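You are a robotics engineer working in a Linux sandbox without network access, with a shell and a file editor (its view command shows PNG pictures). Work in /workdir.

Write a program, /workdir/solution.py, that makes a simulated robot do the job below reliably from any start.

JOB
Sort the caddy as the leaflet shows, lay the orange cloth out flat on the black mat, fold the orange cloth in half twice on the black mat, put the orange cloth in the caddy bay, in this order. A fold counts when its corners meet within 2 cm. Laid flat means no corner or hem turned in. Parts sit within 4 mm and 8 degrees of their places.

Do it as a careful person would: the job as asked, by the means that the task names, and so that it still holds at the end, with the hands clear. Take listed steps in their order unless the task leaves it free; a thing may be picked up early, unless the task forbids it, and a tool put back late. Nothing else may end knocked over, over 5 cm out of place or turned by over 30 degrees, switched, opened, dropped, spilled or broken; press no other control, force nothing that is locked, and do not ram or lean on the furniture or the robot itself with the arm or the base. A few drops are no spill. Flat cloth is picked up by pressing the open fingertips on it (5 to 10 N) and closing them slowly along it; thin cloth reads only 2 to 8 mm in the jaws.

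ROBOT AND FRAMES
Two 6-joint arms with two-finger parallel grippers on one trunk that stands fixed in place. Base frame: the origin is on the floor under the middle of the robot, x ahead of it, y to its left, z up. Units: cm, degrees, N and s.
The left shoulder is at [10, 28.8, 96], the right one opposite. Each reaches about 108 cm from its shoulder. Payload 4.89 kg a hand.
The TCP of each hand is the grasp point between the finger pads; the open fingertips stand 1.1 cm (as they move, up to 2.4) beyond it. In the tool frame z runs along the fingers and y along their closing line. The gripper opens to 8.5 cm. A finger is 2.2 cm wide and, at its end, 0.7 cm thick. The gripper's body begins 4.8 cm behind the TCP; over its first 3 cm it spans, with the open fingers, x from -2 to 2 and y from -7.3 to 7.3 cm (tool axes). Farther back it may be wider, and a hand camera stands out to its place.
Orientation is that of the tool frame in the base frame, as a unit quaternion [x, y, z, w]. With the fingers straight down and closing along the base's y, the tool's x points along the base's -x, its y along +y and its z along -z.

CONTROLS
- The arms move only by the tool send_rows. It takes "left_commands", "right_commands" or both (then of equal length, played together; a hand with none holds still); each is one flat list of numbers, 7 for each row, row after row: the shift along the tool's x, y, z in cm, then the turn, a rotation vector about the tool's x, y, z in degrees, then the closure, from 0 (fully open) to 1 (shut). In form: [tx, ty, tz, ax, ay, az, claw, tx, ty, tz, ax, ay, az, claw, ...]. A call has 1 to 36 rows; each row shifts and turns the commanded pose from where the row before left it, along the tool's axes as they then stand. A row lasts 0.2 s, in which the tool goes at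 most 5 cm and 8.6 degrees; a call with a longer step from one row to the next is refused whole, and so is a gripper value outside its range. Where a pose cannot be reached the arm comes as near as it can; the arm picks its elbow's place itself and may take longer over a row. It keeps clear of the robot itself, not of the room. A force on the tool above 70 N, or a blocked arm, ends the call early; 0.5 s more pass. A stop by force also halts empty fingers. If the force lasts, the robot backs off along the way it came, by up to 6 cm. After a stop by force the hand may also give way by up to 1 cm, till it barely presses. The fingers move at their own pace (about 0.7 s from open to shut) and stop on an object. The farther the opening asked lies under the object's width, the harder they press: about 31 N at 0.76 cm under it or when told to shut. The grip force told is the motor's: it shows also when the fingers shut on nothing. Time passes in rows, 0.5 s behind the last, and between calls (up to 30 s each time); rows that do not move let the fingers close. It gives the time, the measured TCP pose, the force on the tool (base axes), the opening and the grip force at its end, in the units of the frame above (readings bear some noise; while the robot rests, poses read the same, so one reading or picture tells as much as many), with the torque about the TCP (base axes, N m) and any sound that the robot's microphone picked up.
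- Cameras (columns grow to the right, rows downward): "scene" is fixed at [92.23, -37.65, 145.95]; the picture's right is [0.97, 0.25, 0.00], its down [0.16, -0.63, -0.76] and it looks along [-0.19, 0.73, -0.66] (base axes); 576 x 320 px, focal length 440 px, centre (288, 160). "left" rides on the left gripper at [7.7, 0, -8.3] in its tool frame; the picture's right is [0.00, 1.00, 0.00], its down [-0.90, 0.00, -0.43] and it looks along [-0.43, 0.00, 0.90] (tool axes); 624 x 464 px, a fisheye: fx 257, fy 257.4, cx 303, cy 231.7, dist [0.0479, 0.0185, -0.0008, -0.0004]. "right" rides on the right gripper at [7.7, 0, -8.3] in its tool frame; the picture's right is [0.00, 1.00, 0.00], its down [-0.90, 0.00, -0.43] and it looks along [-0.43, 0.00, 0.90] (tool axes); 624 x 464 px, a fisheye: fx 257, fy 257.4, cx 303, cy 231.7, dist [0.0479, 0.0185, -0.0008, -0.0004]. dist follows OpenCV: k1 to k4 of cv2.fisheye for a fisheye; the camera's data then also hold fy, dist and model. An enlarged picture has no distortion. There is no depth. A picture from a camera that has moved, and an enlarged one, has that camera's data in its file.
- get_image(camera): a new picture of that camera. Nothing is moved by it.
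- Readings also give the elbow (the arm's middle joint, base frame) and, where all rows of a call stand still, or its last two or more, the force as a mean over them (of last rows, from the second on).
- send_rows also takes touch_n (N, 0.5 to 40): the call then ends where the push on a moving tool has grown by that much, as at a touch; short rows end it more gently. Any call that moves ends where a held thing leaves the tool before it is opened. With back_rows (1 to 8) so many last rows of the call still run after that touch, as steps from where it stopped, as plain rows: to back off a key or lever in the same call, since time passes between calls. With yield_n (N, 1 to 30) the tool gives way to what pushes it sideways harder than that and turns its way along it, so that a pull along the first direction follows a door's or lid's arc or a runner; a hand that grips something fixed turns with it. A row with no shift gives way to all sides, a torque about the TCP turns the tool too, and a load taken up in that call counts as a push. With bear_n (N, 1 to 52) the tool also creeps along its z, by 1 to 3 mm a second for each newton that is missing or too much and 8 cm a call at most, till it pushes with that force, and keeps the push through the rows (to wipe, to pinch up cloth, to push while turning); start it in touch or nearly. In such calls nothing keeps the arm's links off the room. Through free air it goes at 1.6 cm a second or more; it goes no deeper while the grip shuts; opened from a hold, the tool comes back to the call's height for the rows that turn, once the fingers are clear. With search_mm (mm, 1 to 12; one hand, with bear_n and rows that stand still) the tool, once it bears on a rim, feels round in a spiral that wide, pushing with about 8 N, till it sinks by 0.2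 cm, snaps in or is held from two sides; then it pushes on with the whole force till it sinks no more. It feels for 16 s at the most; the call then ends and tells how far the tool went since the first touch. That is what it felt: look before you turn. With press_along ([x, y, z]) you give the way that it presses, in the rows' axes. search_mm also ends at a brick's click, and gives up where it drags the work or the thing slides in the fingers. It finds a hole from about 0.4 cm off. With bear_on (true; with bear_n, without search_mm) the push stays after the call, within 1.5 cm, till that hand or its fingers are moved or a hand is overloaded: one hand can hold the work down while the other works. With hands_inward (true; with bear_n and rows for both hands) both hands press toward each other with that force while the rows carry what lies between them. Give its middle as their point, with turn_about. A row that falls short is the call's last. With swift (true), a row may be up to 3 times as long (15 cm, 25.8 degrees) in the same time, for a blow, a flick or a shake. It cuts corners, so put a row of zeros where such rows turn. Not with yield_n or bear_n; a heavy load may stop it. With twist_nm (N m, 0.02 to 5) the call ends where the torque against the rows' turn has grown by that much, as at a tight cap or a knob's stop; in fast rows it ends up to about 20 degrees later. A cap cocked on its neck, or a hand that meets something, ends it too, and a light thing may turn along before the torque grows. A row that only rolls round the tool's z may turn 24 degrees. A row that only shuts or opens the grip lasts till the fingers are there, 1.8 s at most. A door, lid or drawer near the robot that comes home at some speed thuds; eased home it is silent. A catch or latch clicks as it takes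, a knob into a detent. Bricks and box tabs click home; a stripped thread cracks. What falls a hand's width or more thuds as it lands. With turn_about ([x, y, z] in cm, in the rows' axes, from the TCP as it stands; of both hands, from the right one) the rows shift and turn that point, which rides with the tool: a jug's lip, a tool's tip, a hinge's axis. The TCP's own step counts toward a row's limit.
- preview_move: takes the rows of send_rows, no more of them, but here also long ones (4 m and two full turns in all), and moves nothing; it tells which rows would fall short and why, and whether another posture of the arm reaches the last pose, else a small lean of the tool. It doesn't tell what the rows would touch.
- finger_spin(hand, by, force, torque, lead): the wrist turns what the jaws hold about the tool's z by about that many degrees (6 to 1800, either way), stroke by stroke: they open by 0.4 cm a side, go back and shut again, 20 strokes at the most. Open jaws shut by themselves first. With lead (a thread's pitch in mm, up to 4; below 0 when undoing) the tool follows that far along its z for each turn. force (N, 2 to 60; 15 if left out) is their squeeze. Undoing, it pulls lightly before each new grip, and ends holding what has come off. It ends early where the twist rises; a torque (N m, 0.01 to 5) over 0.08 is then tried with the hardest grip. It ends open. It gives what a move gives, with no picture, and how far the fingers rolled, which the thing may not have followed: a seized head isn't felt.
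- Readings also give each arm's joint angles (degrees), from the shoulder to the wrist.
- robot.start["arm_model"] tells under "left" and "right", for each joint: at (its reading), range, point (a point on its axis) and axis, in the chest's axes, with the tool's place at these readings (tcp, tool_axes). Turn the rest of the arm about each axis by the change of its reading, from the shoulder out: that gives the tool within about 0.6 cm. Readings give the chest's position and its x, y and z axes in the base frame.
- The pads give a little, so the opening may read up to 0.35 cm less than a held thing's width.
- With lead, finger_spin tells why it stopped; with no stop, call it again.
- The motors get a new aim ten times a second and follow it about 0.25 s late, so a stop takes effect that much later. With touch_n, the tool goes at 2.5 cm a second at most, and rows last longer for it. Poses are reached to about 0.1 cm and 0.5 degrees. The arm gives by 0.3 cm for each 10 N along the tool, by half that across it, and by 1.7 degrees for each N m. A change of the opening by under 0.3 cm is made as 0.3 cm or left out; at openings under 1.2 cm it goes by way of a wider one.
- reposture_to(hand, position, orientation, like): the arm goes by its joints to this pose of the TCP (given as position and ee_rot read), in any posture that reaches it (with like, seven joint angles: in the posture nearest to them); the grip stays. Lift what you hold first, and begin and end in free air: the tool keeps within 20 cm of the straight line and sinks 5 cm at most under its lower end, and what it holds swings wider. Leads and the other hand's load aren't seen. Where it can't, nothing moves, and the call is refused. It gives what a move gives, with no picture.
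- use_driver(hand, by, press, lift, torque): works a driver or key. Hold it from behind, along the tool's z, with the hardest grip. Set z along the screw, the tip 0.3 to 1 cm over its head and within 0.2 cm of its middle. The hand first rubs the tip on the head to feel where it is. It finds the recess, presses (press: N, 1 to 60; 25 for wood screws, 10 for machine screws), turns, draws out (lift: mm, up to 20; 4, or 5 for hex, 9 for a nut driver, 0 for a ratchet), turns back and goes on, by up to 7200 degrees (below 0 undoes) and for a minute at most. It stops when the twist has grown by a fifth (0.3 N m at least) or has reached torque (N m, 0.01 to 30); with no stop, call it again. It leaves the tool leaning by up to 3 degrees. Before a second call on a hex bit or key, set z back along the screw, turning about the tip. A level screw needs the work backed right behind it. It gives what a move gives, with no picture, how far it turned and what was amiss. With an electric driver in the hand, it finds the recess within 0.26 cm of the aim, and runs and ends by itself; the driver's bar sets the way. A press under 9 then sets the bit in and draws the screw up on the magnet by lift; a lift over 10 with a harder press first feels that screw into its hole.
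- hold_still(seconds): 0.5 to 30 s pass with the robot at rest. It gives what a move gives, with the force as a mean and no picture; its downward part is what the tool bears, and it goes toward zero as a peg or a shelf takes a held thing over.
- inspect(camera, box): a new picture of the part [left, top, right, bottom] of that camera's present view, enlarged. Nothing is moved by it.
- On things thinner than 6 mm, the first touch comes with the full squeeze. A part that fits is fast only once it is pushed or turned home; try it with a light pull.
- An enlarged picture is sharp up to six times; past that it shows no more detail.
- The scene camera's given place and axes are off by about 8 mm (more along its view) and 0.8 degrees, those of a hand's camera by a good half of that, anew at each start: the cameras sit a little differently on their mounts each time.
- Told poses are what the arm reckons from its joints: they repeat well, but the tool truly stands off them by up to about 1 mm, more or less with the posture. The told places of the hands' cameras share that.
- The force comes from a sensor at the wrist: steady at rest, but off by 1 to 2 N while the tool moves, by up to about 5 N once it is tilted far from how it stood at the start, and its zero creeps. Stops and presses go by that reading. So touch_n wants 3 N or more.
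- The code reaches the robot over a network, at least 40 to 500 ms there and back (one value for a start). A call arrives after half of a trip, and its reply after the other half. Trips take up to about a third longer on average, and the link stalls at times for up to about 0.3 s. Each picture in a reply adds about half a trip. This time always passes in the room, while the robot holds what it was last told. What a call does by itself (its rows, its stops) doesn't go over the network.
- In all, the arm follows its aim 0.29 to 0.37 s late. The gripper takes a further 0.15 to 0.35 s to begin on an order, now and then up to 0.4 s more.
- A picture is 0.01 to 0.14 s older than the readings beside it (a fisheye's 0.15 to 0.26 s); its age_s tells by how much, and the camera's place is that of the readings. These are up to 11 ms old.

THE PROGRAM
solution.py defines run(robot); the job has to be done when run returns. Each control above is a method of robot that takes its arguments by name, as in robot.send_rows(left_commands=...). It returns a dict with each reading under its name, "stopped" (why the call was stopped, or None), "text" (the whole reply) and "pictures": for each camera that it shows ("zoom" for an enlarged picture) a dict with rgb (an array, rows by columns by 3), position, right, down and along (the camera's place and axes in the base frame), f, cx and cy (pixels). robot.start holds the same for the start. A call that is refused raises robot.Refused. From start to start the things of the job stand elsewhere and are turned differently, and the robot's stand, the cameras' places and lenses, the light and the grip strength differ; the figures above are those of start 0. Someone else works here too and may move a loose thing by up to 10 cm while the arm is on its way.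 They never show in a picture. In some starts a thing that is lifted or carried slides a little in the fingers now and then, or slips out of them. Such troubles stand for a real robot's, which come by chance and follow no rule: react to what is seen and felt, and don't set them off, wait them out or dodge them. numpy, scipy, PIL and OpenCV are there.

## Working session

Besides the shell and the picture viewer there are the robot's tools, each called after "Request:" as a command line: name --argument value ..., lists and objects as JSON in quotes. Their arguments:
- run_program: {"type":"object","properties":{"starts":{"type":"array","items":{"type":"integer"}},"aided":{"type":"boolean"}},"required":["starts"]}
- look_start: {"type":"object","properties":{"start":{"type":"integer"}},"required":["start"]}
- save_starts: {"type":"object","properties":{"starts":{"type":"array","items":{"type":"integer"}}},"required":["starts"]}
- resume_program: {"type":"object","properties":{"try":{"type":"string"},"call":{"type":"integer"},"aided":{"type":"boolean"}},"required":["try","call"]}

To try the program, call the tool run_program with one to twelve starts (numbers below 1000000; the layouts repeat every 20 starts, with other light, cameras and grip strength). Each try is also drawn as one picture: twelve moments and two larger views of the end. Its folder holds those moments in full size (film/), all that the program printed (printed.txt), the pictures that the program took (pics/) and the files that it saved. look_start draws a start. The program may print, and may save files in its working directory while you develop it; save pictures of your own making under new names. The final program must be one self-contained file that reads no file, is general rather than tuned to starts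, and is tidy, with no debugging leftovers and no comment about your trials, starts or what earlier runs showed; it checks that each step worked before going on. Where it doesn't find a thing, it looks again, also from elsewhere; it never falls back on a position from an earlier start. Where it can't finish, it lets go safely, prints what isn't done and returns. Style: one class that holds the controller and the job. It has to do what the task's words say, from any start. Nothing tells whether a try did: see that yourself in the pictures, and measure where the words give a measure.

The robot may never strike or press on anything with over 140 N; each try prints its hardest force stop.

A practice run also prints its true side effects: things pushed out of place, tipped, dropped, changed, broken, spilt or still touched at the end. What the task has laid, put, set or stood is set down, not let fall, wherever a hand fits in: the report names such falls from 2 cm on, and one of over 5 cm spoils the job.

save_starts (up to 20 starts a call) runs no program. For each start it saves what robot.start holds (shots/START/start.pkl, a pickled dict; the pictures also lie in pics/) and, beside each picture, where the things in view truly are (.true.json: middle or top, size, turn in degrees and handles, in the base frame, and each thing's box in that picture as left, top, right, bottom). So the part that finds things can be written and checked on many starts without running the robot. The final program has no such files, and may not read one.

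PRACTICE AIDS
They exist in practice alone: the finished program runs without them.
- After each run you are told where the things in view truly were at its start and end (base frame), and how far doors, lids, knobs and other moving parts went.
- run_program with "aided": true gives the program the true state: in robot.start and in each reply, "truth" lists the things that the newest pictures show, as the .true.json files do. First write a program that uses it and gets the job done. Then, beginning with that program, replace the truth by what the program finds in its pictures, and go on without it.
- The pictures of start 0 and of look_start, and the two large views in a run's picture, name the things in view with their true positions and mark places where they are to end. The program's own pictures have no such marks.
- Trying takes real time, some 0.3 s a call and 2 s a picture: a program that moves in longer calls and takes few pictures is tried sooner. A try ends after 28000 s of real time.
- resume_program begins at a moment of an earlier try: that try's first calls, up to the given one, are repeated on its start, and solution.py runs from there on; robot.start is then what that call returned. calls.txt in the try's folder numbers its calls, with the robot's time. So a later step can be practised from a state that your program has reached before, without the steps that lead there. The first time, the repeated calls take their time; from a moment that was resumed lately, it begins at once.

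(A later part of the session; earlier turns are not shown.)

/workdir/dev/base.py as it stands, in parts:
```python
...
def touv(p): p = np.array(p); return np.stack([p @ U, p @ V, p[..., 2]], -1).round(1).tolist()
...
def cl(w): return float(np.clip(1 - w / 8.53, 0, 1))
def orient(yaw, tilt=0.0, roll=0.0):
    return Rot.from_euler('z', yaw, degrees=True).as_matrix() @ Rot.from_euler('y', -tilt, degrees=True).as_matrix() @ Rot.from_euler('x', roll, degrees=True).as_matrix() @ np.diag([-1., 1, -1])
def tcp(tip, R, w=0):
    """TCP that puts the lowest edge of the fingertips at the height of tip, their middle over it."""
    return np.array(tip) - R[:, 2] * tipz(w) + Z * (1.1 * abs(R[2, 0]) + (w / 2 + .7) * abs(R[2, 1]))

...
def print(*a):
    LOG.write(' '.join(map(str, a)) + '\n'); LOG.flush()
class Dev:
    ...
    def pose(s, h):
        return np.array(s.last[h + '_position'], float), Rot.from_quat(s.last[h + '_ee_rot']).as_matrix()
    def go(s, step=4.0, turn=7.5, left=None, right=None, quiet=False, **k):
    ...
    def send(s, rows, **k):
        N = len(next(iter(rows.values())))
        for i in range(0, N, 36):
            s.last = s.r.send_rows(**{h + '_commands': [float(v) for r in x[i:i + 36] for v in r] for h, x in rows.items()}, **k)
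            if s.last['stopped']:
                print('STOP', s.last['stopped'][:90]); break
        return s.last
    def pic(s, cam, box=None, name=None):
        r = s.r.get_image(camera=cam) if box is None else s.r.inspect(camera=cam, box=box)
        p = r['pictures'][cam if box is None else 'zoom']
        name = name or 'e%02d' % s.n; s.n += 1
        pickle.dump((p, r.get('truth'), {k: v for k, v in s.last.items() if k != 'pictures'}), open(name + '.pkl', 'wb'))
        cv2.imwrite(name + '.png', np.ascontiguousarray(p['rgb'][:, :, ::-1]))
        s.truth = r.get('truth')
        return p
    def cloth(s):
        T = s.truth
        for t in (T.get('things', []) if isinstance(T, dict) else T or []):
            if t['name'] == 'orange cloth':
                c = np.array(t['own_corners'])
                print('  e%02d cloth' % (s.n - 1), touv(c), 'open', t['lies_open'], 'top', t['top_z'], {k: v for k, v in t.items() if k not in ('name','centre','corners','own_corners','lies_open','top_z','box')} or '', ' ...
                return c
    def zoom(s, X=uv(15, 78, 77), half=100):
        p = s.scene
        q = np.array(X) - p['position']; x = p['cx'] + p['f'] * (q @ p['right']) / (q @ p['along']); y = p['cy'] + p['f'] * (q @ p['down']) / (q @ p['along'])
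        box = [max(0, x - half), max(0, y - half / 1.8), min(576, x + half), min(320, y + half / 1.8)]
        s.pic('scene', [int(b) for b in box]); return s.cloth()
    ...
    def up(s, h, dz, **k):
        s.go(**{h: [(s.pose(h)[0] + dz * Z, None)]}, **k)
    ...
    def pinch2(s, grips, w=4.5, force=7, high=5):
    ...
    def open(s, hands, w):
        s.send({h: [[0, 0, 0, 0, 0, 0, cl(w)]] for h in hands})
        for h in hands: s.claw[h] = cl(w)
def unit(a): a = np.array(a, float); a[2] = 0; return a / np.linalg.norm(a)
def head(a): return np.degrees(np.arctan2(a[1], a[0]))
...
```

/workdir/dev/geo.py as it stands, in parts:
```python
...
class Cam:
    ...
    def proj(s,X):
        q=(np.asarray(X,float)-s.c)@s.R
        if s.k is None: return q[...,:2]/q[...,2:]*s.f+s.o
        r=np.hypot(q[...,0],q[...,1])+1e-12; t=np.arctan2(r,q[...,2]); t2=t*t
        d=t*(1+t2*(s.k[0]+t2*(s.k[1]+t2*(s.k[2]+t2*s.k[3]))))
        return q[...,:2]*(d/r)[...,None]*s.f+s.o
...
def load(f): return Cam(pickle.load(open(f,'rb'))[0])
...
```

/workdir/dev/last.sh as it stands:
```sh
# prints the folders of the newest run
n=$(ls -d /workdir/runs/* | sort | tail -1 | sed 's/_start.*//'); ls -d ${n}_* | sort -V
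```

View /workdir/v/m.png

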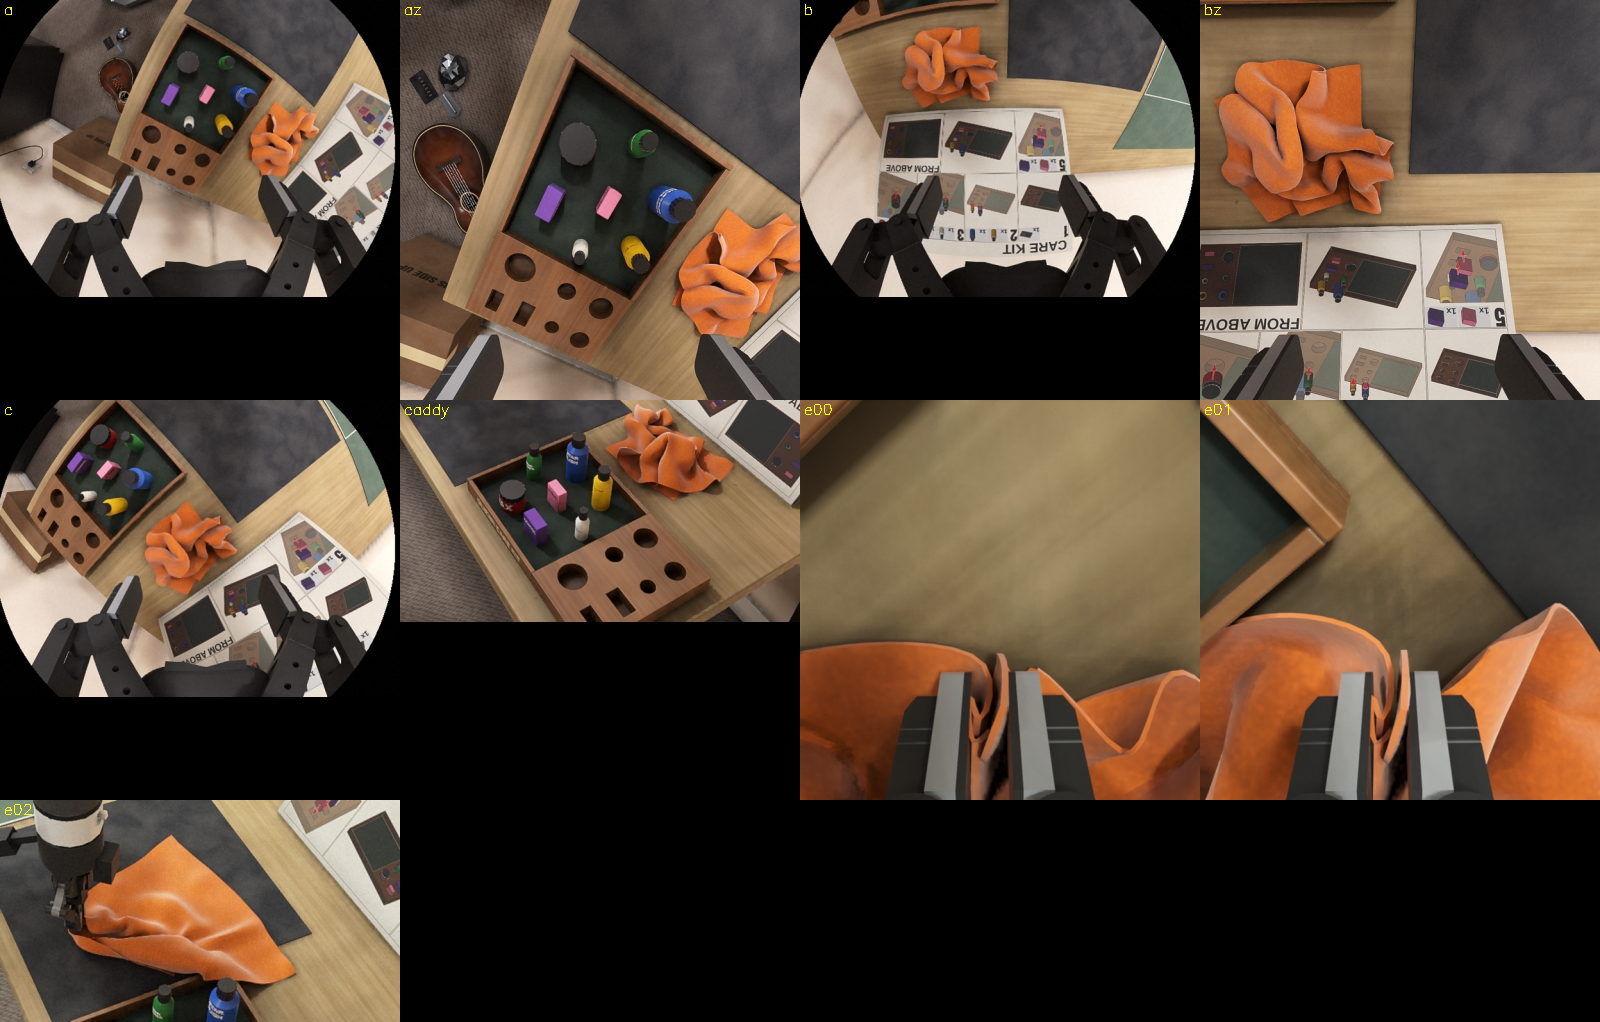

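```bash
cd /workdir; cat > /tmp/a.py <<'E'
import sys; sys.path.insert(0,'dev')
from geo import *
Z=np.array([0,0,1.])
def uv(u,v,z): return u*U+v*V+z*Z
def samp(c,P,r=0.6):
    g=np.array([P+a*U+b*V for a in np.linspace(-r,r,7) for b in np.linspace(-r,r,7)])
    m=c.proj(g).round().astype(int); ok=(m[:,0]>=0)&(m[:,0]<c.rgb.shape[1])&(m[:,1]>=0)&(m[:,1]<c.rgb.shape[0])
    if not ok.all(): return '      -      '
    x=np.median(c.rgb[m[:,1],m[:,0]],0)+2
    return '%3d %5.2f %5.2f'%(x[0],np.log(x[0]/x[1]),np.log(x[1]/x[2]))
for k in range(20):
    s=pickle.load(open(f'shots/{k}/start.pkl','rb'))
    c=Cam(s['pictures']['scene'])
    print(k,'|',samp(c,uv(43,94,78),3),'|',samp(c,uv(58,76,76.6),1),'|',samp(c,uv(58,90,74),2),'|',samp(c,uv(15,80,74),5),'|',samp(c,uv(-20,68,74),3))
E
python3 /tmp/a.py
```

```text
0 | 179  0.54  0.55 | 145  0.33  0.27 | 162  0.20  0.35 |  60  0.07 -0.02 | 126 -0.11  0.10
1 | 188  0.55  0.71 | 142  0.32  0.36 | 163  0.17  0.38 |  60  0.00  0.05 | 122 -0.14  0.14
2 | 191  0.64  0.72 | 151  0.34  0.39 | 170  0.19  0.39 |  65  0.03  0.07 | 135 -0.14  0.15
3 | 176  0.72  0.79 | 149  0.32  0.38 | 179  0.18  0.40 |  67  0.02  0.06 | 136 -0.12  0.17
4 | 187  0.54  0.76 | 136  0.39  0.38 | 163  0.25  0.39 |  62  0.08  0.04 | 130 -0.08  0.16
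5 | 182  0.64  0.67 | 143  0.28  0.30 | 157  0.17  0.36 |  63  0.02  0.05 | 127 -0.14  0.14
6 | 187  0.74  0.93 | 149  0.37  0.37 | 156  0.22  0.41 |  58  0.07  0.10 | 123 -0.09  0.20
7 | 162  0.73  0.75 | 138  0.38  0.35 | 157  0.21  0.38 |  60  0.05  0.02 | 125 -0.11  0.14
8 | 166  0.71  0.80 | 144  0.34  0.32 | 160  0.23  0.39 |  62  0.08  0.04 | 123 -0.09  0.15
9 | 166  0.52  0.57 | 135  0.34  0.34 | 150  0.17  0.39 |  66  0.03  0.00 |  44  0.05  0.10
10 | 163  0.55  0.67 | 129  0.22  0.25 | 145  0.08  0.30 |  55 -0.09 -0.06 | 108 -0.24  0.07
11 | 178  0.36  0.41 | 140  0.36  0.32 | 173  0.22  0.34 |  76  0.05 -0.04 | 134 -0.11  0.12
12 | 186  0.67  0.77 | 132  0.30  0.25 | 147  0.16  0.37 |  67  0.00  0.00 | 110 -0.17  0.15
13 | 183  0.69  0.83 | 140  0.30  0.25 | 162  0.16  0.30 |  62  0.02 -0.05 | 124 -0.16  0.09
14 | 198  0.65  0.68 | 157  0.38  0.37 | 183  0.25  0.40 |  66  0.10  0.07 | 144 -0.07  0.18
15 | 149  0.49  0.52 | 143  0.32  0.35 | 170  0.19  0.39 |  65  0.03  0.03 | 135 -0.14  0.15
16 | 213  0.71  0.92 | 176  0.33  0.34 | 207  0.23  0.41 |  80  0.09  0.09 | 148 -0.08  0.20
17 | 163  0.74  0.64 | 158  0.32  0.27 | 179  0.22  0.36 |  59  0.07  0.02 | 139 -0.09  0.13
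18 | 167  0.62  0.72 | 130  0.33  0.36 | 135  0.20  0.42 |  55  0.04  0.08 | 114 -0.13  0.17
19 | 206  0.70  0.75 | 141  0.37  0.34 | 166  0.21  0.38 |  63  0.07  0.03 | 123 -0.12  0.14
```

```bash
cd /workdir; cat > dev/p1.py <<'E'
def cam_R(p):
    u, _, vt = np.linalg.svd(np.array([p['right'], p['down'], p['along']], float).T); return u @ vt
def proj(p, X):
    q = (np.asarray(X, float) - p['position']) @ cam_R(p); f = np.array([p['f'], p.get('fy', p['f'])]); o = np.array([p['cx'], p['cy']])
    if p.get('model') != 'fisheye': return q[..., :2] / q[..., 2:] * f + o
    r = np.hypot(q[..., 0], q[..., 1]) + 1e-12; t = np.arctan2(r, q[..., 2]); k = p['dist']; t2 = t * t
    return q[..., :2] * (t * (1 + t2 * (k[0] + t2 * (k[1] + t2 * (k[2] + t2 * k[3])))) / r)[..., None] * f + o
def over(d, name, c=(15, 78)):
    R = orient(-45)
    d.go(left=[(uv(c[0] + 3.5, c[1], 104), R, 0)], quiet=True)
    d.send({'left': [[0] * 7]})
    d.pic('left', [125, 0, 480, 275], name=name); c = d.cloth(); print(name)
    return c
def pinch_at(c, i, inset=3.2):
    """point inside corner i, and the outward direction"""
    o = unit(c[i] - c.mean(0)); p = c[i] - inset * o; p[2] = 74.4
    return p, o
def near(a, ref, period=180): return ref + (a - ref + period / 2) % period - period / 2
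RB = uv(34, -25.5, 0); LB = uv(-25.5, 34, 0)
def tilt_for(base, p, yaw):
    r = np.linalg.norm((p - base)[:2]); return float(np.clip((r - 86) * 2.3, 0, 30))
def park(d): d.go(right=[(d.pose('right')[0] * [1, 1, 0] + max(88, d.pose('right')[0][2]) * Z, None), (uv(30, 42, 98), orient(45, 10))], quiet=True)
def hang_lay(d, c, i, j, sgn):
    pr, o1 = pinch_at(c, i); pl, o2 = pinch_at(c, j)
    rad = head(pr - RB); yr = np.clip(near(head(o1), rad, 45), rad - 25, rad + 25)
    RR = orient(yr, 22); yl = near(head(o2), -20); RL = orient(yl, 0)
    d.go(left=[(pl + 14 * Z, RL, cl(4.5))], right=[(pr + 14 * Z - 8 * V, RR, cl(4.5))], quiet=True)
    d.pinch2({'right': (pr, RR), 'left': (pl, RL)}, 4.5)
    turn = head(V) - head(pl - pr)
    RL = orient(yl + turn); RR = orient(45 + 8, 27)
    u0 = 15.5 - sgn * 7; vr = 66.5
    L = lambda u, v, z: (tcp(uv(u, v, z), RL), RL); Rr = lambda u, v, z: (tcp(uv(u, v, z), RR), RR)
    d.go(left=[(d.pose('left')[0] + 5 * Z, None), L(u0, vr + 19, 103)], right=[(d.pose('right')[0] + 5 * Z, None), Rr(u0, vr, 103)], step=2.5)
    d.go(left=[L(u0, vr + 27, 103)], touch_n=3, step=.2)
    vl = d.pose('left')[0] @ V - .5
    d.zoom(uv(u0, 78, 90), 110)
    way = [(15.5 - sgn * 12.5, 103), (15.5 - sgn * 12.5, 98.5), (15.5 - sgn * 6, 94), (15.5, 88.5), (15.5 + sgn * 7, 80.5), (15.5 + sgn * 11, 74.7)]
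    d.go(left=[L(u, vl, z) for u, z in way], right=[Rr(u, vr, z) for u, z in way], step=2)
    d.open(['left', 'right'], 3.5)
    d.go(step=1.5, left=[(d.pose('left')[0] + 8 * Z, None)], right=[(d.pose('right')[0] + 8 * Z, None)], quiet=True)
    park(d)
def is_flat(c):
    s = [np.linalg.norm(c[k] - c[k - 1]) for k in range(4)] + [np.linalg.norm(c[k] - c[k - 2]) / 2 ** .5 for k in range(2)]
    print('sides', np.round(s, 1)); return min(s) > 25.8
def run(robot):
    d = Dev(robot)
    var = int(abs(robot.start['left_position'][0]) * 100)
    d.go(left=[(d.pose('left')[0] * [1, 1, 0] + 104 * Z, None)], right=[(uv(30, 42, 98), orient(45, 10))], quiet=True)
    c = over(d, 'a_heap', (33, 86))
    A = int(np.argmin(c @ (U + V))); D = int(np.argmax(c @ (U - V)))
    mode = var % 3; print('mode', mode)
    p, R, w = [(c[A] + 1.3 * U + 2.9 * V, orient(-45), 4.0), (c[A] + 1.9 * U + 1.9 * V, orient(0), 3.6), (c[A] + 2.2 * U + 1.2 * V, orient(45), 3.4)][mode]
    p[2] = 74.3
    d.pinch2({'left': (p, R)}, w, high=8)
    y0 = [-45, 0, 45][mode]
    d.go(left=[(tcp(uv(u, v, z), R), orient(y0 + a)) for u, v, z, a in ((36, 89, 76, 0), (20, 90, 76, 0), (10, 85, 76, 15), (6, 76, 76, 35), (8, 65.5, 75, 55))], step=2)
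    d.open(['left'], 3.5); d.up('left', 8, quiet=True)
    c = over(d, 'b_drag')
    i, j = A, D
    for k in range(3):
        sgn = 1 if k % 2 == 0 else -1
        hang_lay(d, c, i, j, sgn)
        c = over(d, 'c_lay%d' % k)
        if is_flat(c): break
        rest = [x for x in range(4) if x not in (i, j)]; i, j = sorted(rest, key=lambda x: c[x] @ V)
    else: return
    o = np.argsort(c @ V); n_, f_ = sorted(o[:2], key=lambda x: c[x] @ U), sorted(o[2:], key=lambda x: c[x] @ U)
    mn, mf = c[n_].mean(0), c[f_].mean(0); e = unit(mf - mn)
    en, ef = unit(c[n_[1]] - c[n_[0]]), unit(c[f_[1]] - c[f_[0]])
    pr, pl = mn + 1.7 * e, mf - 1.7 * e; pr[2] = pl[2] = 74.4
    RR = orient(head(en) + 90, 22); RL = orient(head(ef) + 90, 0)
    d.go(left=[(pl + 14 * Z, RL, cl(4.5))], right=[(pr + 14 * Z - 8 * V, RR, cl(4.5))], quiet=True)
    d.pinch2({'right': (pr, RR), 'left': (pl, RL)}, 4.5)
    d.zoom(half=80)
    x = np.cross(e, Z); sg = 1 if var // 3 % 2 else -1; print('sg', sg)
    def both(*w, step=1.5):
        d.go(left=[(tcp(pl + sg * u * x + z * Z, RL), RL) for u, z in w], right=[(tcp(pr + sg * u * x + z * Z, RR), RR) for u, z in w], step=step)
    both((0, 13), (-8, 14)); d.zoom(half=80)
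    both((-7, 11), (-2, 8), (5, 2.5), (10, 0.4))
    d.open(['left', 'right'], 3)
    d.go(step=1.5, left=[(d.pose('left')[0] + 8 * Z, None)], right=[(d.pose('right')[0] + 8 * Z, None)], quiet=True)
    park(d)
    c = over(d, 'd_fold')
    print('MISMATCH', touv(c[n_[0]] - c[n_[1]]), touv(c[f_[0]] - c[f_[1]]))
E
cat dev/base.py dev/p1.py > solution.py
```

```text
(no output)
```

Request:
run_program --starts '[0,1,2,3,4,5,6,7,8,9,10,11]' --aided true

```text
start 0: the program ran to its end; ended at 287 s after 86 calls; force stops 0; side effects: none; picture: runs/020_start0/film.png
truly, at the start (base frame, cm): blue guitar polish bottle middle [83.8, 27.0, 79.1], turned -45.0 degrees; yellow fretboard oil bottle middle [88.5, 22.3, 78.6], turned -45.0 degrees; green string cleaner bottle middle [77.4, 25.3, 78.1], turned -45.0 degrees; white nut lubricant bottle middle [86.8, 15.9, 77.6], turned -45.0 degrees; red wax pot middle [75.7, 18.9, 76.5], turned -45.0 degrees; purple coarse fret eraser middle [80.4, 14.2, 76.7], turned -45.0 degrees; pink fine fret eraser middle [82.1, 20.6, 76.7], turned -45.0 degrees; orange cloth middle [96.6, 35.7, 75.6], its own corners [[96.6, 45.8, 74.1], [87.1, 35.0, 74.1], [99.2, 26.5, 74.1], [108.1, 36.4, 74.2]], 32% lying open; black mat top [66.5, 44.6, 74.2], turned -45.0 degrees; caddy bay top [82.1, 20.6, 74.7], turned -45.0 degrees
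truly, at the end (base frame, cm): blue guitar polish bottle middle [83.8, 27.0, 79.1], turned -45.0 degrees; yellow fretboard oil bottle middle [88.5, 22.3, 78.6], turned -45.0 degrees; green string cleaner bottle middle [77.4, 25.3, 78.1], turned -45.0 degrees; white nut lubricant bottle middle [86.8, 15.9, 77.6], turned -45.0 degrees; red wax pot middle [75.7, 18.9, 76.5], turned -45.0 degrees; purple coarse fret eraser middle [80.4, 14.2, 76.7], turned -45.0 degrees; pink fine fret eraser middle [82.1, 20.6, 76.7], turned -45.0 degrees; orange cloth middle [78.2, 52.7, 75.7], its own corners [[80.9, 67.6, 75.1], [65.2, 52.0, 74.4], [87.1, 53.4, 74.2], [75.6, 52.4, 74.3]], 38% lying open; black mat top [66.5, 44.6, 74.2], turned -45.0 degrees; caddy bay top [82.1, 20.6, 74.7], turned -45.0 degrees; care kit caddy middle [86.3, 16.4, 75.3], turned -45.0 degrees

start 1: the program ran to its end; ended at 188 s after 78 calls; force stops 0; side effects: none; picture: runs/020_start1/film.png
truly, at the start (base frame, cm): blue guitar polish bottle middle [83.8, 27.0, 79.1], turned -45.0 degrees; yellow fretboard oil bottle middle [88.5, 22.3, 78.6], turned -45.0 degrees; green string cleaner bottle middle [77.4, 25.2, 78.1], turned -45.0 degrees; white nut lubricant bottle middle [86.8, 15.9, 77.6], turned -45.0 degrees; red wax pot middle [75.7, 18.9, 76.5], turned -45.0 degrees; purple coarse fret eraser middle [80.4, 14.2, 76.7], turned -45.0 degrees; pink fine fret eraser middle [82.1, 20.6, 76.7], turned -45.0 degrees; orange cloth middle [96.6, 35.7, 75.6], its own corners [[96.6, 45.8, 74.1], [87.1, 35.0, 74.1], [99.2, 26.5, 74.1], [108.1, 36.4, 74.2]], 32% lying open; black mat top [66.5, 44.6, 74.2], turned -45.0 degrees; caddy bay top [82.1, 20.6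, 74.7], turned -45.0 degrees; blue t-shirt middle [32.9, 81.8, 77.1], its own corners (two of the hem, then the upper outer ends) [[25.4, 80.7, 74.4], [29.5, 80.1, 74.4], [39.2, 78.3, 74.3], [22.3, 84.5, 74.3]], the middle of its top edge [43.8, 88.8, 75.6], 18% lying open
truly, at the end (base frame, cm): blue guitar polish bottle middle [83.8, 27.0, 79.1], turned -45.0 degrees; yellow fretboard oil bottle middle [88.5, 22.3, 78.6], turned -45.0 degrees; green string cleaner bottle middle [77.4, 25.2, 78.1], turned -45.0 degrees; white nut lubricant bottle middle [86.8, 15.9, 77.6], turned -45.0 degrees; red wax pot middle [75.7, 18.9, 76.5], turned -45.0 degrees; purple coarse fret eraser middle [80.4, 14.2, 76.7], turned -45.0 degrees; pink fine fret eraser middle [82.1, 20.6, 76.7], turned -45.0 degrees; orange cloth middle [69.6, 41.4, 74.5], its own corners [[55.1, 35.7, 74.4], [55.5, 35.6, 74.3], [74.9, 55.6, 74.7], [74.3, 55.7, 74.8]], 53% lying open; black mat top [66.5, 44.6, 74.2], turned -45.0 degrees; caddy bay top [82.1, 20.6, 74.7], turned -45.0 degrees; leaflet middle [102.5, 57.9, 87.3], turned -44.0 degrees; care kit caddy middle [86.3, 16.3, 75.3], turned -45.0 degrees

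start 2: the program ran to its end; ended at 227 s after 73 calls; force stops 0; side effects: none; picture: runs/020_start2/film.png
truly, at the start (base frame, cm): blue guitar polish bottle middle [83.8, 27.0, 79.1], turned -45.0 degrees; yellow fretboard oil bottle middle [88.5, 22.3, 78.6], turned -45.0 degrees; green string cleaner bottle middle [77.4, 25.2, 78.1], turned -45.0 degrees; white nut lubricant bottle middle [86.8, 15.9, 77.6], turned -45.0 degrees; red wax pot middle [75.7, 18.9, 76.5], turned -45.0 degrees; purple coarse fret eraser middle [80.4, 14.2, 76.7], turned -45.0 degrees; pink fine fret eraser middle [82.1, 20.6, 76.7], turned -45.0 degrees; orange cloth middle [96.6, 35.7, 75.6], its own corners [[96.6, 45.8, 74.1], [87.1, 35.0, 74.1], [99.2, 26.5, 74.1], [108.1, 36.4, 74.2]], 32% lying open; black mat top [66.5, 44.6, 74.2], turned -45.0 degrees; caddy bay top [82.1, 20.6, 74.7], turned -45.0 degrees; blue t-shirt middle [32.9, 81.8, 77.1], its own corners (two of the hem, then the upper outer ends) [[25.4, 80.7, 74.4], [29.5, 80.1, 74.4], [39.2, 78.3, 74.3], [22.3, 84.5, 74.3]], the middle of its top edge [43.8, 88.8, 75.6], 18% lying open; care kit caddy middle [86.3, 16.3, 75.3], turned -45.0 degrees
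truly, at the end (base frame, cm): blue guitar polish bottle middle [83.8, 27.0, 79.1], turned -45.0 degrees; yellow fretboard oil bottle middle [88.5, 22.3, 78.6], turned -45.0 degrees; green string cleaner bottle middle [77.4, 25.2, 78.1], turned -45.0 degrees; white nut lubricant bottle middle [86.8, 15.9, 77.6], turned -45.0 degrees; red wax pot middle [75.7, 18.9, 76.5], turned -45.0 degrees; purple coarse fret eraser middle [80.4, 14.2, 76.7], turned -45.0 degrees; pink fine fret eraser middle [82.1, 20.6, 76.7], turned -45.0 degrees; orange cloth middle [73.5, 55.7, 75.1], its own corners [[64.4, 65.2, 74.3], [72.2, 59.8, 74.3], [85.9, 43.8, 75.7], [76.8, 64.9, 74.1]], 42% lying open; black mat top [66.5, 44.6, 74.2], turned -45.0 degrees; caddy bay top [82.1, 20.6, 74.7], turned -45.0 degrees; leaflet middle [103.1, 61.1, 87.3], turned -43.0 degrees; care kit caddy middle [86.3, 16.3, 75.3], turned -45.0 degrees

start 3: the program ran to its end; ended at 303 s after 86 calls; force stops 0; side effects: none; picture: runs/020_start3/film.png
truly, at the start (base frame, cm): blue guitar polish bottle middle [83.8, 27.0, 79.1], turned -45.0 degrees; yellow fretboard oil bottle middle [88.5, 22.3, 78.6], turned -45.0 degrees; green string cleaner bottle middle [77.4, 25.2, 78.1], turned -45.0 degrees; white nut lubricant bottle middle [86.8, 15.9, 77.6], turned -45.0 degrees; red wax pot middle [75.7, 18.9, 76.5], turned -45.0 degrees; purple coarse fret eraser middle [80.4, 14.2, 76.7], turned -45.0 degrees; pink fine fret eraser middle [82.1, 20.6, 76.7], turned -45.0 degrees; orange cloth middle [96.6, 35.7, 75.6], its own corners [[96.6, 45.8, 74.1], [87.1, 35.0, 74.1], [99.2, 26.5, 74.1], [108.1, 36.4, 74.2]], 32% lying open; black mat top [66.5, 44.6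, 74.2], turned -45.0 degrees; caddy bay top [82.1, 20.6, 74.7], turned -45.0 degrees; care kit caddy middle [86.3, 16.3, 75.3], turned -45.0 degrees
truly, at the end (base frame, cm): blue guitar polish bottle middle [83.8, 27.0, 79.1], turned -45.0 degrees; yellow fretboard oil bottle middle [88.5, 22.3, 78.6], turned -45.0 degrees; green string cleaner bottle middle [77.4, 25.2, 78.1], turned -45.0 degrees; white nut lubricant bottle middle [86.8, 15.9, 77.6], turned -45.0 degrees; red wax pot middle [75.7, 18.9, 76.5], turned -45.0 degrees; purple coarse fret eraser middle [80.4, 14.2, 76.7], turned -45.0 degrees; pink fine fret eraser middle [82.1, 20.6, 76.7], turned -45.0 degrees; orange cloth middle [72.3, 55.8, 75.1], its own corners [[69.6, 71.7, 74.1], [67.4, 53.1, 74.3], [87.6, 48.2, 74.3], [67.6, 59.5, 74.3]], 39% lying open; black mat top [66.5, 44.6, 74.2], turned -45.0 degrees; caddy bay top [82.1, 20.6, 74.7], turned -45.0 degrees; care kit caddy middle [86.3, 16.3, 75.3], turned -45.0 degrees

start 4: the program ran to its end; ended at 192 s after 62 calls; force stops 0; side effects: none; picture: runs/020_start4/film.png
truly, at the start (base frame, cm): blue guitar polish bottle middle [83.8, 27.0, 79.1], turned -45.0 degrees; yellow fretboard oil bottle middle [88.5, 22.3, 78.6], turned -45.0 degrees; green string cleaner bottle middle [77.4, 25.3, 78.1], turned -45.0 degrees; white nut lubricant bottle middle [86.8, 15.9, 77.6], turned -45.0 degrees; red wax pot middle [75.7, 18.9, 76.5], turned -45.0 degrees; purple coarse fret eraser middle [80.4, 14.2, 76.7], turned -45.0 degrees; pink fine fret eraser middle [82.1, 20.6, 76.7], turned -45.0 degrees; orange cloth middle [96.6, 35.7, 75.6], its own corners [[96.6, 45.8, 74.1], [87.1, 35.0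, 74.1], [99.2, 26.5, 74.1], [108.1, 36.4, 74.2]], 32% lying open; black mat top [66.5, 44.6, 74.2], turned -45.0 degrees; caddy bay top [82.1, 20.6, 74.7], turned -45.0 degrees; blue t-shirt middle [32.8, 81.8, 77.1], its own corners (two of the hem, then the upper outer ends) [[25.4, 80.7, 74.4], [29.5, 80.1, 74.4], [39.2, 78.4, 74.3], [22.3, 84.5, 74.3]], the middle of its top edge [43.8, 88.8, 75.6], 18% lying open
truly, at the end (base frame, cm): blue guitar polish bottle middle [83.8, 27.0, 79.1], turned -45.0 degrees; yellow fretboard oil bottle middle [88.5, 22.3, 78.6], turned -45.0 degrees; green string cleaner bottle middle [77.4, 25.3, 78.1], turned -45.0 degrees; white nut lubricant bottle middle [86.8, 15.9, 77.6], turned -45.0 degrees; red wax pot middle [75.7, 18.9, 76.5], turned -45.0 degrees; purple coarse fret eraser middle [80.4, 14.2, 76.7], turned -45.0 degrees; pink fine fret eraser middle [82.1, 20.6, 76.7], turned -45.0 degrees; orange cloth middle [65.1, 37.2, 74.9], its own corners [[57.0, 33.3, 74.3], [62.2, 26.5, 74.3], [81.4, 41.8, 76.2], [60.0, 54.0, 74.3]], 69% lying open; black mat top [66.5, 44.6, 74.2], turned -45.0 degrees; caddy bay top [82.1, 20.6, 74.7], turned -45.0 degrees; leaflet middle [100.9, 60.1, 87.3], turned -49.0 degrees; care kit caddy middle [86.3, 16.4, 75.3], turned -45.0 degrees

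start 5: the program ran to its end; ended at 237 s after 72 calls; force stops 0; side effects: none; picture: runs/020_start5/film.png
truly, at the start (base frame, cm): blue guitar polish bottle middle [83.8, 27.0, 79.1], turned -45.0 degrees; yellow fretboard oil bottle middle [88.5, 22.3, 78.6], turned -45.0 degrees; green string cleaner bottle middle [77.4, 25.2, 78.1], turned -45.0 degrees; white nut lubricant bottle middle [86.8, 15.9, 77.6], turned -45.0 degrees; red wax pot middle [75.7, 18.9, 76.5], turned -45.0 degrees; purple coarse fret eraser middle [80.4, 14.2, 76.7], turned -45.0 degrees; pink fine fret eraser middle [82.1, 20.6, 76.7], turned -45.0 degrees; orange cloth middle [96.6, 35.7, 75.6], its own corners [[96.6, 45.8, 74.1], [87.1, 35.0, 74.1], [99.2, 26.5, 74.1], [108.1, 36.4, 74.2]], 32% lying open; black mat top [66.5, 44.6, 74.2], turned -45.0 degrees; caddy bay top [82.1, 20.6, 74.7], turned -45.0 degrees; blue t-shirt middle [32.9, 81.8, 77.1], its own corners (two of the hem, then the upper outer ends) [[25.4, 80.7, 74.4], [29.5, 80.1, 74.4], [39.2, 78.3, 74.3], [22.3, 84.5, 74.3]], the middle of its top edge [43.8, 88.8, 75.6], 18% lying open
truly, at the end (base frame, cm): blue guitar polish bottle middle [83.8, 27.0, 79.1], turned -45.0 degrees; yellow fretboard oil bottle middle [88.5, 22.3, 78.6], turned -45.0 degrees; green string cleaner bottle middle [77.4, 25.2, 78.1], turned -45.0 degrees; white nut lubricant bottle middle [86.8, 15.9, 77.6], turned -45.0 degrees; red wax pot middle [75.7, 18.9, 76.5], turned -45.0 degrees; purple coarse fret eraser middle [80.4, 14.2, 76.7], turned -45.0 degrees; pink fine fret eraser middle [82.1, 20.6, 76.7], turned -45.0 degrees; orange cloth middle [79.2, 53.8, 75.1], its own corners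 [[81.6, 54.5, 74.4], [80.4, 40.1, 74.3], [81.6, 61.5, 74.1], [69.0, 66.7, 74.3]], 39% lying open; black mat top [66.5, 44.6, 74.2], turned -45.0 degrees; caddy bay top [82.1, 20.6, 74.7], turned -45.0 degrees; care kit caddy middle [86.3, 16.3, 75.3], turned -45.0 degrees

start 6: the program ran to its end; ended at 289 s after 87 calls; force stops 0; side effects: none; picture: runs/020_start6/film.png
truly, at the start (base frame, cm): blue guitar polish bottle middle [83.8, 27.0, 79.1], turned -45.0 degrees; yellow fretboard oil bottle middle [88.5, 22.3, 78.6], turned -45.0 degrees; green string cleaner bottle middle [77.4, 25.2, 78.1], turned -45.0 degrees; white nut lubricant bottle middle [86.8, 15.9, 77.6], turned -45.0 degrees; red wax pot middle [75.7, 18.9, 76.5], turned -45.0 degrees; purple coarse fret eraser middle [80.4, 14.2, 76.7], turned -45.0 degrees; pink fine fret eraser middle [82.1, 20.6, 76.7], turned -45.0 degrees; orange cloth middle [96.6, 35.7, 75.6], its own corners [[96.6, 45.8, 74.1], [87.1, 35.0, 74.1], [99.2, 26.5, 74.1], [108.1, 36.4, 74.2]], 32% lying open; black mat top [66.5, 44.6, 74.2], turned -45.0 degrees; caddy bay top [82.1, 20.6, 74.7], turned -45.0 degrees; care kit caddy middle [86.3, 16.3, 75.3], turned -45.0 degrees; blue t-shirt middle [32.9, 81.8, 77.1], its own corners (two of the hem, then the upper outer ends) [[25.4, 80.7, 74.4], [29.5, 80.1, 74.4], [39.2, 78.3, 74.3], [22.3, 84.5, 74.3]], the middle of its top edge [43.8, 88.8, 75.6], 18% lying open
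truly, at the end (base frame, cm): blue guitar polish bottle middle [83.8, 27.0, 79.1], turned -45.0 degrees; yellow fretboard oil bottle middle [88.5, 22.3, 78.6], turned -45.0 degrees; green string cleaner bottle middle [77.4, 25.2, 78.1], turned -45.0 degrees; white nut lubricant bottle middle [86.8, 15.9, 77.6], turned -45.0 degrees; red wax pot middle [75.7, 18.9, 76.5], turned -45.0 degrees; purple coarse fret eraser middle [80.4, 14.2, 76.7], turned -45.0 degrees; pink fine fret eraser middle [82.1, 20.6, 76.7], turned -45.0 degrees; orange cloth middle [80.9, 49.1, 75.6], its own corners [[83.6, 55.5, 74.1], [76.9, 59.7, 74.3], [70.0, 48.4, 74.7], [73.3, 51.5, 74.4]], 35% lying open; black mat top [66.5, 44.6, 74.2], turned -45.0 degrees; caddy bay top [82.1, 20.6, 74.7], turned -45.0 degrees; care kit caddy middle [86.3, 16.3, 75.3], turned -45.0 degrees

start 7: the program ran to its end; ended at 222 s after 72 calls; force stops 0; side effects: none; picture: runs/020_start7/film.png
truly, at the start (base frame, cm): blue guitar polish bottle middle [83.8, 27.0, 79.1], turned -45.0 degrees; yellow fretboard oil bottle middle [88.5, 22.3, 78.6], turned -45.0 degrees; green string cleaner bottle middle [77.4, 25.2, 78.1], turned -45.0 degrees; white nut lubricant bottle middle [86.8, 15.9, 77.6], turned -45.0 degrees; red wax pot middle [75.7, 18.9, 76.5], turned -45.0 degrees; purple coarse fret eraser middle [80.4, 14.2, 76.7], turned -45.0 degrees; pink fine fret eraser middle [82.1, 20.6, 76.7], turned -45.0 degrees; orange cloth middle [96.6, 35.7, 75.6], its own corners [[96.6, 45.8, 74.1], [87.1, 35.0, 74.1], [99.2, 26.5, 74.1], [108.1, 36.4, 74.2]], 32% lying open; black mat top [66.5, 44.6, 74.2], turned -45.0 degrees; caddy bay top [82.1, 20.6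, 74.7], turned -45.0 degrees
truly, at the end (base frame, cm): blue guitar polish bottle middle [83.8, 27.0, 79.1], turned -45.0 degrees; yellow fretboard oil bottle middle [88.5, 22.3, 78.6], turned -45.0 degrees; green string cleaner bottle middle [77.4, 25.2, 78.1], turned -45.0 degrees; white nut lubricant bottle middle [86.8, 15.9, 77.6], turned -45.0 degrees; red wax pot middle [75.7, 18.9, 76.5], turned -45.0 degrees; purple coarse fret eraser middle [80.4, 14.2, 76.7], turned -45.0 degrees; pink fine fret eraser middle [82.1, 20.6, 76.7], turned -45.0 degrees; orange cloth middle [80.8, 52.7, 75.4], its own corners [[69.1, 62.6, 74.3], [80.7, 47.3, 74.9], [85.4, 44.0, 74.4], [79.8, 60.5, 74.1]], 38% lying open; black mat top [66.5, 44.6, 74.2], turned -45.0 degrees; caddy bay top [82.1, 20.6, 74.7], turned -45.0 degrees; leaflet middle [103.8, 55.3, 87.3], turned -45.0 degrees; care kit caddy middle [86.3, 16.3, 75.3], turned -45.0 degrees

start 8: the program ran to its end; ended at 203 s after 78 calls; force stops 0; side effects: none; picture: runs/020_start8/film.png
truly, at the start (base frame, cm): blue guitar polish bottle middle [83.8, 27.0, 79.1], turned -45.0 degrees; yellow fretboard oil bottle middle [88.5, 22.3, 78.6], turned -45.0 degrees; green string cleaner bottle middle [77.4, 25.2, 78.1], turned -45.0 degrees; white nut lubricant bottle middle [86.8, 15.9, 77.6], turned -45.0 degrees; red wax pot middle [75.7, 18.9, 76.5], turned -45.0 degrees; purple coarse fret eraser middle [80.4, 14.2, 76.7], turned -45.0 degrees; pink fine fret eraser middle [82.1, 20.6, 76.7], turned -45.0 degrees; orange cloth middle [96.6, 35.7, 75.6], its own corners [[96.6, 45.8, 74.1], [87.1, 35.0, 74.1], [99.2, 26.5, 74.1], [108.1, 36.4, 74.2]], 32% lying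 open; black mat top [66.5, 44.6, 74.2], turned -45.0 degrees; caddy bay top [82.1, 20.6, 74.7], turned -45.0 degrees
truly, at the end (base frame, cm): blue guitar polish bottle middle [83.8, 27.0, 79.1], turned -45.0 degrees; yellow fretboard oil bottle middle [88.5, 22.3, 78.6], turned -45.0 degrees; green string cleaner bottle middle [77.4, 25.2, 78.1], turned -45.0 degrees; white nut lubricant bottle middle [86.8, 15.9, 77.6], turned -45.0 degrees; red wax pot middle [75.7, 18.9, 76.5], turned -45.0 degrees; purple coarse fret eraser middle [80.4, 14.2, 76.7], turned -45.0 degrees; pink fine fret eraser middle [82.1, 20.6, 76.7], turned -45.0 degrees; orange cloth middle [63.5, 47.2, 74.5], its own corners [[57.3, 32.9, 74.3], [57.8, 32.9, 74.3], [77.8, 51.8, 74.7], [77.5, 52.0, 74.3]], 52% lying open; black mat top [66.5, 44.6, 74.2], turned -45.0 degrees; caddy bay top [82.1, 20.6, 74.7], turned -45.0 degrees; care kit caddy middle [86.3, 16.3, 75.3], turned -45.0 degrees; leaflet middle [104.3, 59.2, 87.3], turned -41.0 degrees

start 9: the program ran to its end; ended at 183 s after 66 calls; force stops 0; side effects: none; picture: runs/020_start9/film.png
truly, at the start (base frame, cm): blue guitar polish bottle middle [83.8, 27.0, 79.1], turned -45.0 degrees; yellow fretboard oil bottle middle [88.5, 22.3, 78.6], turned -45.0 degrees; green string cleaner bottle middle [77.4, 25.2, 78.1], turned -45.0 degrees; white nut lubricant bottle middle [86.8, 15.9, 77.6], turned -45.0 degrees; red wax pot middle [75.7, 18.9, 76.5], turned -45.0 degrees; purple coarse fret eraser middle [80.4, 14.2, 76.7], turned -45.0 degrees; pink fine fret eraser middle [82.1, 20.6, 76.7], turned -45.0 degrees; orange cloth middle [96.6, 35.7, 75.6], its own corners [[96.6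, 45.8, 74.1], [87.1, 35.0, 74.1], [99.2, 26.5, 74.1], [108.1, 36.4, 74.2]], 32% lying open; black mat top [66.5, 44.6, 74.2], turned -45.0 degrees; caddy bay top [82.1, 20.6, 74.7], turned -45.0 degrees
truly, at the end (base frame, cm): blue guitar polish bottle middle [83.8, 27.0, 79.1], turned -45.0 degrees; yellow fretboard oil bottle middle [88.5, 22.3, 78.6], turned -45.0 degrees; green string cleaner bottle middle [77.4, 25.2, 78.1], turned -45.0 degrees; white nut lubricant bottle middle [86.8, 15.9, 77.6], turned -45.0 degrees; red wax pot middle [75.7, 18.9, 76.5], turned -45.0 degrees; purple coarse fret eraser middle [80.4, 14.2, 76.7], turned -45.0 degrees; pink fine fret eraser middle [82.1, 20.6, 76.7], turned -45.0 degrees; orange cloth middle [71.9, 55.3, 75.2], its own corners [[64.7, 52.7, 75.1], [71.2, 63.5, 75.5], [87.6, 46.8, 75.0], [69.2, 64.1, 74.3]], 37% lying open; black mat top [66.5, 44.6, 74.2], turned -45.0 degrees; caddy bay top [82.1, 20.6, 74.7], turned -45.0 degrees; care kit caddy middle [86.3, 16.3, 75.3], turned -45.0 degrees

start 10: the program ran to its end; ended at 177 s after 62 calls; force stops 0; side effects: none; picture: runs/020_start10/film.png
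truly, at the start (base frame, cm): blue guitar polish bottle middle [83.8, 27.0, 79.1], turned -45.0 degrees; yellow fretboard oil bottle middle [88.5, 22.3, 78.6], turned -45.0 degrees; green string cleaner bottle middle [77.4, 25.2, 78.1], turned -45.0 degrees; white nut lubricant bottle middle [86.8, 15.9, 77.6], turned -45.0 degrees; red wax pot middle [75.7, 18.9, 76.5], turned -45.0 degrees; purple coarse fret eraser middle [80.4, 14.2, 76.7], turned -45.0 degrees; pink fine fret eraser middle [82.1, 20.6, 76.7], turned -45.0 degrees; orange cloth middle [96.6, 35.7, 75.6], its own corners [[96.6, 45.8, 74.1], [87.1, 35.0, 74.1], [99.2, 26.5, 74.1], [108.1, 36.4, 74.2]], 32% lying open; black mat top [66.5, 44.6, 74.2], turned -45.0 degrees; caddy bay top [82.1, 20.6, 74.7], turned -45.0 degrees
truly, at the end (base frame, cm): blue guitar polish bottle middle [83.8, 27.0, 79.1], turned -45.0 degrees; yellow fretboard oil bottle middle [88.5, 22.3, 78.6], turned -45.0 degrees; green string cleaner bottle middle [77.4, 25.2, 78.1], turned -45.0 degrees; white nut lubricant bottle middle [86.8, 15.9, 77.6], turned -45.0 degrees; red wax pot middle [75.7, 18.9, 76.5], turned -45.0 degrees; purple coarse fret eraser middle [80.4, 14.2, 76.7], turned -45.0 degrees; pink fine fret eraser middle [82.1, 20.6, 76.7], turned -45.0 degrees; orange cloth middle [66.3, 42.3, 74.5], its own corners [[46.1, 41.5, 74.7], [66.7, 24.4, 74.4], [85.0, 43.7, 74.3], [67.5, 58.0, 74.4]], 88% lying open; black mat top [66.5, 44.6, 74.2], turned -45.0 degrees; caddy bay top [82.1, 20.6, 74.7], turned -45.0 degrees; care kit caddy middle [86.3, 16.3, 75.3], turned -45.0 degrees

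start 11: the program ran to its end; ended at 202 s after 70 calls; force stops 0; side effects: none; picture: runs/020_start11/film.png
truly, at the start (base frame, cm): blue guitar polish bottle middle [83.8, 27.0, 79.1], turned -45.0 degrees; yellow fretboard oil bottle middle [88.5, 22.3, 78.6], turned -45.0 degrees; green string cleaner bottle middle [77.4, 25.2, 78.1], turned -45.0 degrees; white nut lubricant bottle middle [86.8, 15.9, 77.6], turned -45.0 degrees; red wax pot middle [75.7, 18.9, 76.5], turned -45.0 degrees; purple coarse fret eraser middle [80.4, 14.2, 76.7], turned -45.0 degrees; pink fine fret eraser middle [82.1, 20.6, 76.7], turned -45.0 degrees; orange cloth middle [96.6, 35.7, 75.6], its own corners [[96.6, 45.8, 74.1], [87.1, 35.0, 74.1], [99.2, 26.5, 74.1], [108.1, 36.4, 74.2]], 32% lying open; black mat top [66.5, 44.6, 74.2], turned -45.0 degrees; caddy bay top [82.1, 20.6, 74.7], turned -45.0 degrees
truly, at the end (base frame, cm): blue guitar polish bottle middle [83.8, 27.0, 79.1], turned -45.0 degrees; yellow fretboard oil bottle middle [88.5, 22.3, 78.6], turned -45.0 degrees; green string cleaner bottle middle [77.4, 25.2, 78.1], turned -45.0 degrees; white nut lubricant bottle middle [86.8, 15.9, 77.6], turned -45.0 degrees; red wax pot middle [75.7, 18.9, 76.5], turned -45.0 degrees; purple coarse fret eraser middle [80.4, 14.2, 76.7], turned -45.0 degrees; pink fine fret eraser middle [82.1, 20.6, 76.7], turned -45.0 degrees; orange cloth middle [74.2, 59.3, 76.3], its own corners [[69.3, 60.7, 75.8], [75.8, 53.9, 74.3], [80.9, 57.3, 74.1], [77.7, 62.4, 74.1]], 24% lying open; black mat top [66.5, 44.6, 74.2], turned -45.0 degrees; caddy bay top [82.1, 20.6, 74.7], turned -45.0 degrees; care kit caddy middle [86.3, 16.3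, 75.3], turned -45.0 degrees
```

```bash
cd /workdir; for r in $(sh dev/last.sh); do echo $r $(grep -E "mode|sides|sg|MISM" $r/log.txt); done
```

```text
/workdir/runs/020_start0 mode 1 sides [17.6 18.2 21.7 10.7 17. 7.8] sides [18.1 19.3 22.1 10.7 16.9 8.1] sides [16.1 22.1 21.9 11.5 11. 7.4]
/workdir/runs/020_start1 mode 0 sides [27.7 19.9 24.9 15.7 22.6 22.2] sides [25.4 22.7 27.7 26.5 24.9 26.1] sides [27.5 26.4 27.2 26.6 27.2 26.7] sg 1 MISMATCH [-0.4, -0.2, 0.1] [-0.5, -0.4, 0.1]
/workdir/runs/020_start2 mode 1 sides [22.9 18.8 20.5 15.4 18.8 20.1] sides [17.7 16.5 14.1 24.6 5. 19.7] sides [12.4 9.5 21.1 23. 21.5 4.9]
/workdir/runs/020_start3 mode 1 sides [ 8.9 11.5 19.8 16.1 15.5 3.6] sides [12.4 16.4 19.3 18.9 15.9 2.8] sides [12.4 18.7 20.8 23. 20.9 4.5]
/workdir/runs/020_start4 mode 2 sides [25.5 20.2 23.2 14.9 21.7 20.6] sides [26. 19.6 23.7 26.3 25.8 21.4] sides [20.9 8.6 24.6 24.7 18.3 19.5]
/workdir/runs/020_start5 mode 1 sides [27.8 19.4 18.7 16.5 18.9 21.8] sides [18.3 15.5 22. 14.4 4.7 20.4] sides [17.5 14.5 21.4 13.6 5. 20.5]
/workdir/runs/020_start6 mode 0 sides [17.5 21.1 4.4 6. 16.2 4.9] sides [17.6 15.3 7.2 4.7 15.7 1.8] sides [11.1 7.9 13.2 4.5 10.9 6.3]
/workdir/runs/020_start7 mode 2 sides [21.1 24.9 23.4 2. 14.6 17.9] sides [ 9.3 9.8 10.4 6.8 3.7 12.1] sides [10.9 19.2 5.8 17.4 17.5 9.4]
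/workdir/runs/020_start8 mode 1 sides [27.6 13.9 20.8 19.8 20.9 20.3] sides [27.2 24.3 26.7 26.3 25.7 26.6] sides [27.6 26.3 26.7 26.5 26.9 26.6] sg -1 MISMATCH [-0.4, -0.4, 0.0] [-0.4, -0.1, -0.4]
/workdir/runs/020_start9 mode 1 sides [25.8 20.9 15.2 15.4 16.3 20.6] sides [23.8 25. 26.9 26. 25.8 25.1] sides [12.3 12.6 23.4 25.3 16.7 1.7]
/workdir/runs/020_start10 mode 1 sides [24.2 19.9 24. 13.3 21.4 19.6] sides [25.1 27.7 23.9 15.8 25.6 19.7] sides [27. 26.8 26.6 22.6 27.6 23.8]
/workdir/runs/020_start11 mode 1 sides [23.3 19.3 18.2 10.2 17.9 17.4] sides [ 8.7 7.2 13.1 4.2 5.8 10.7] sides [8.7 9.5 6.1 6. 8.6 6.2]
```

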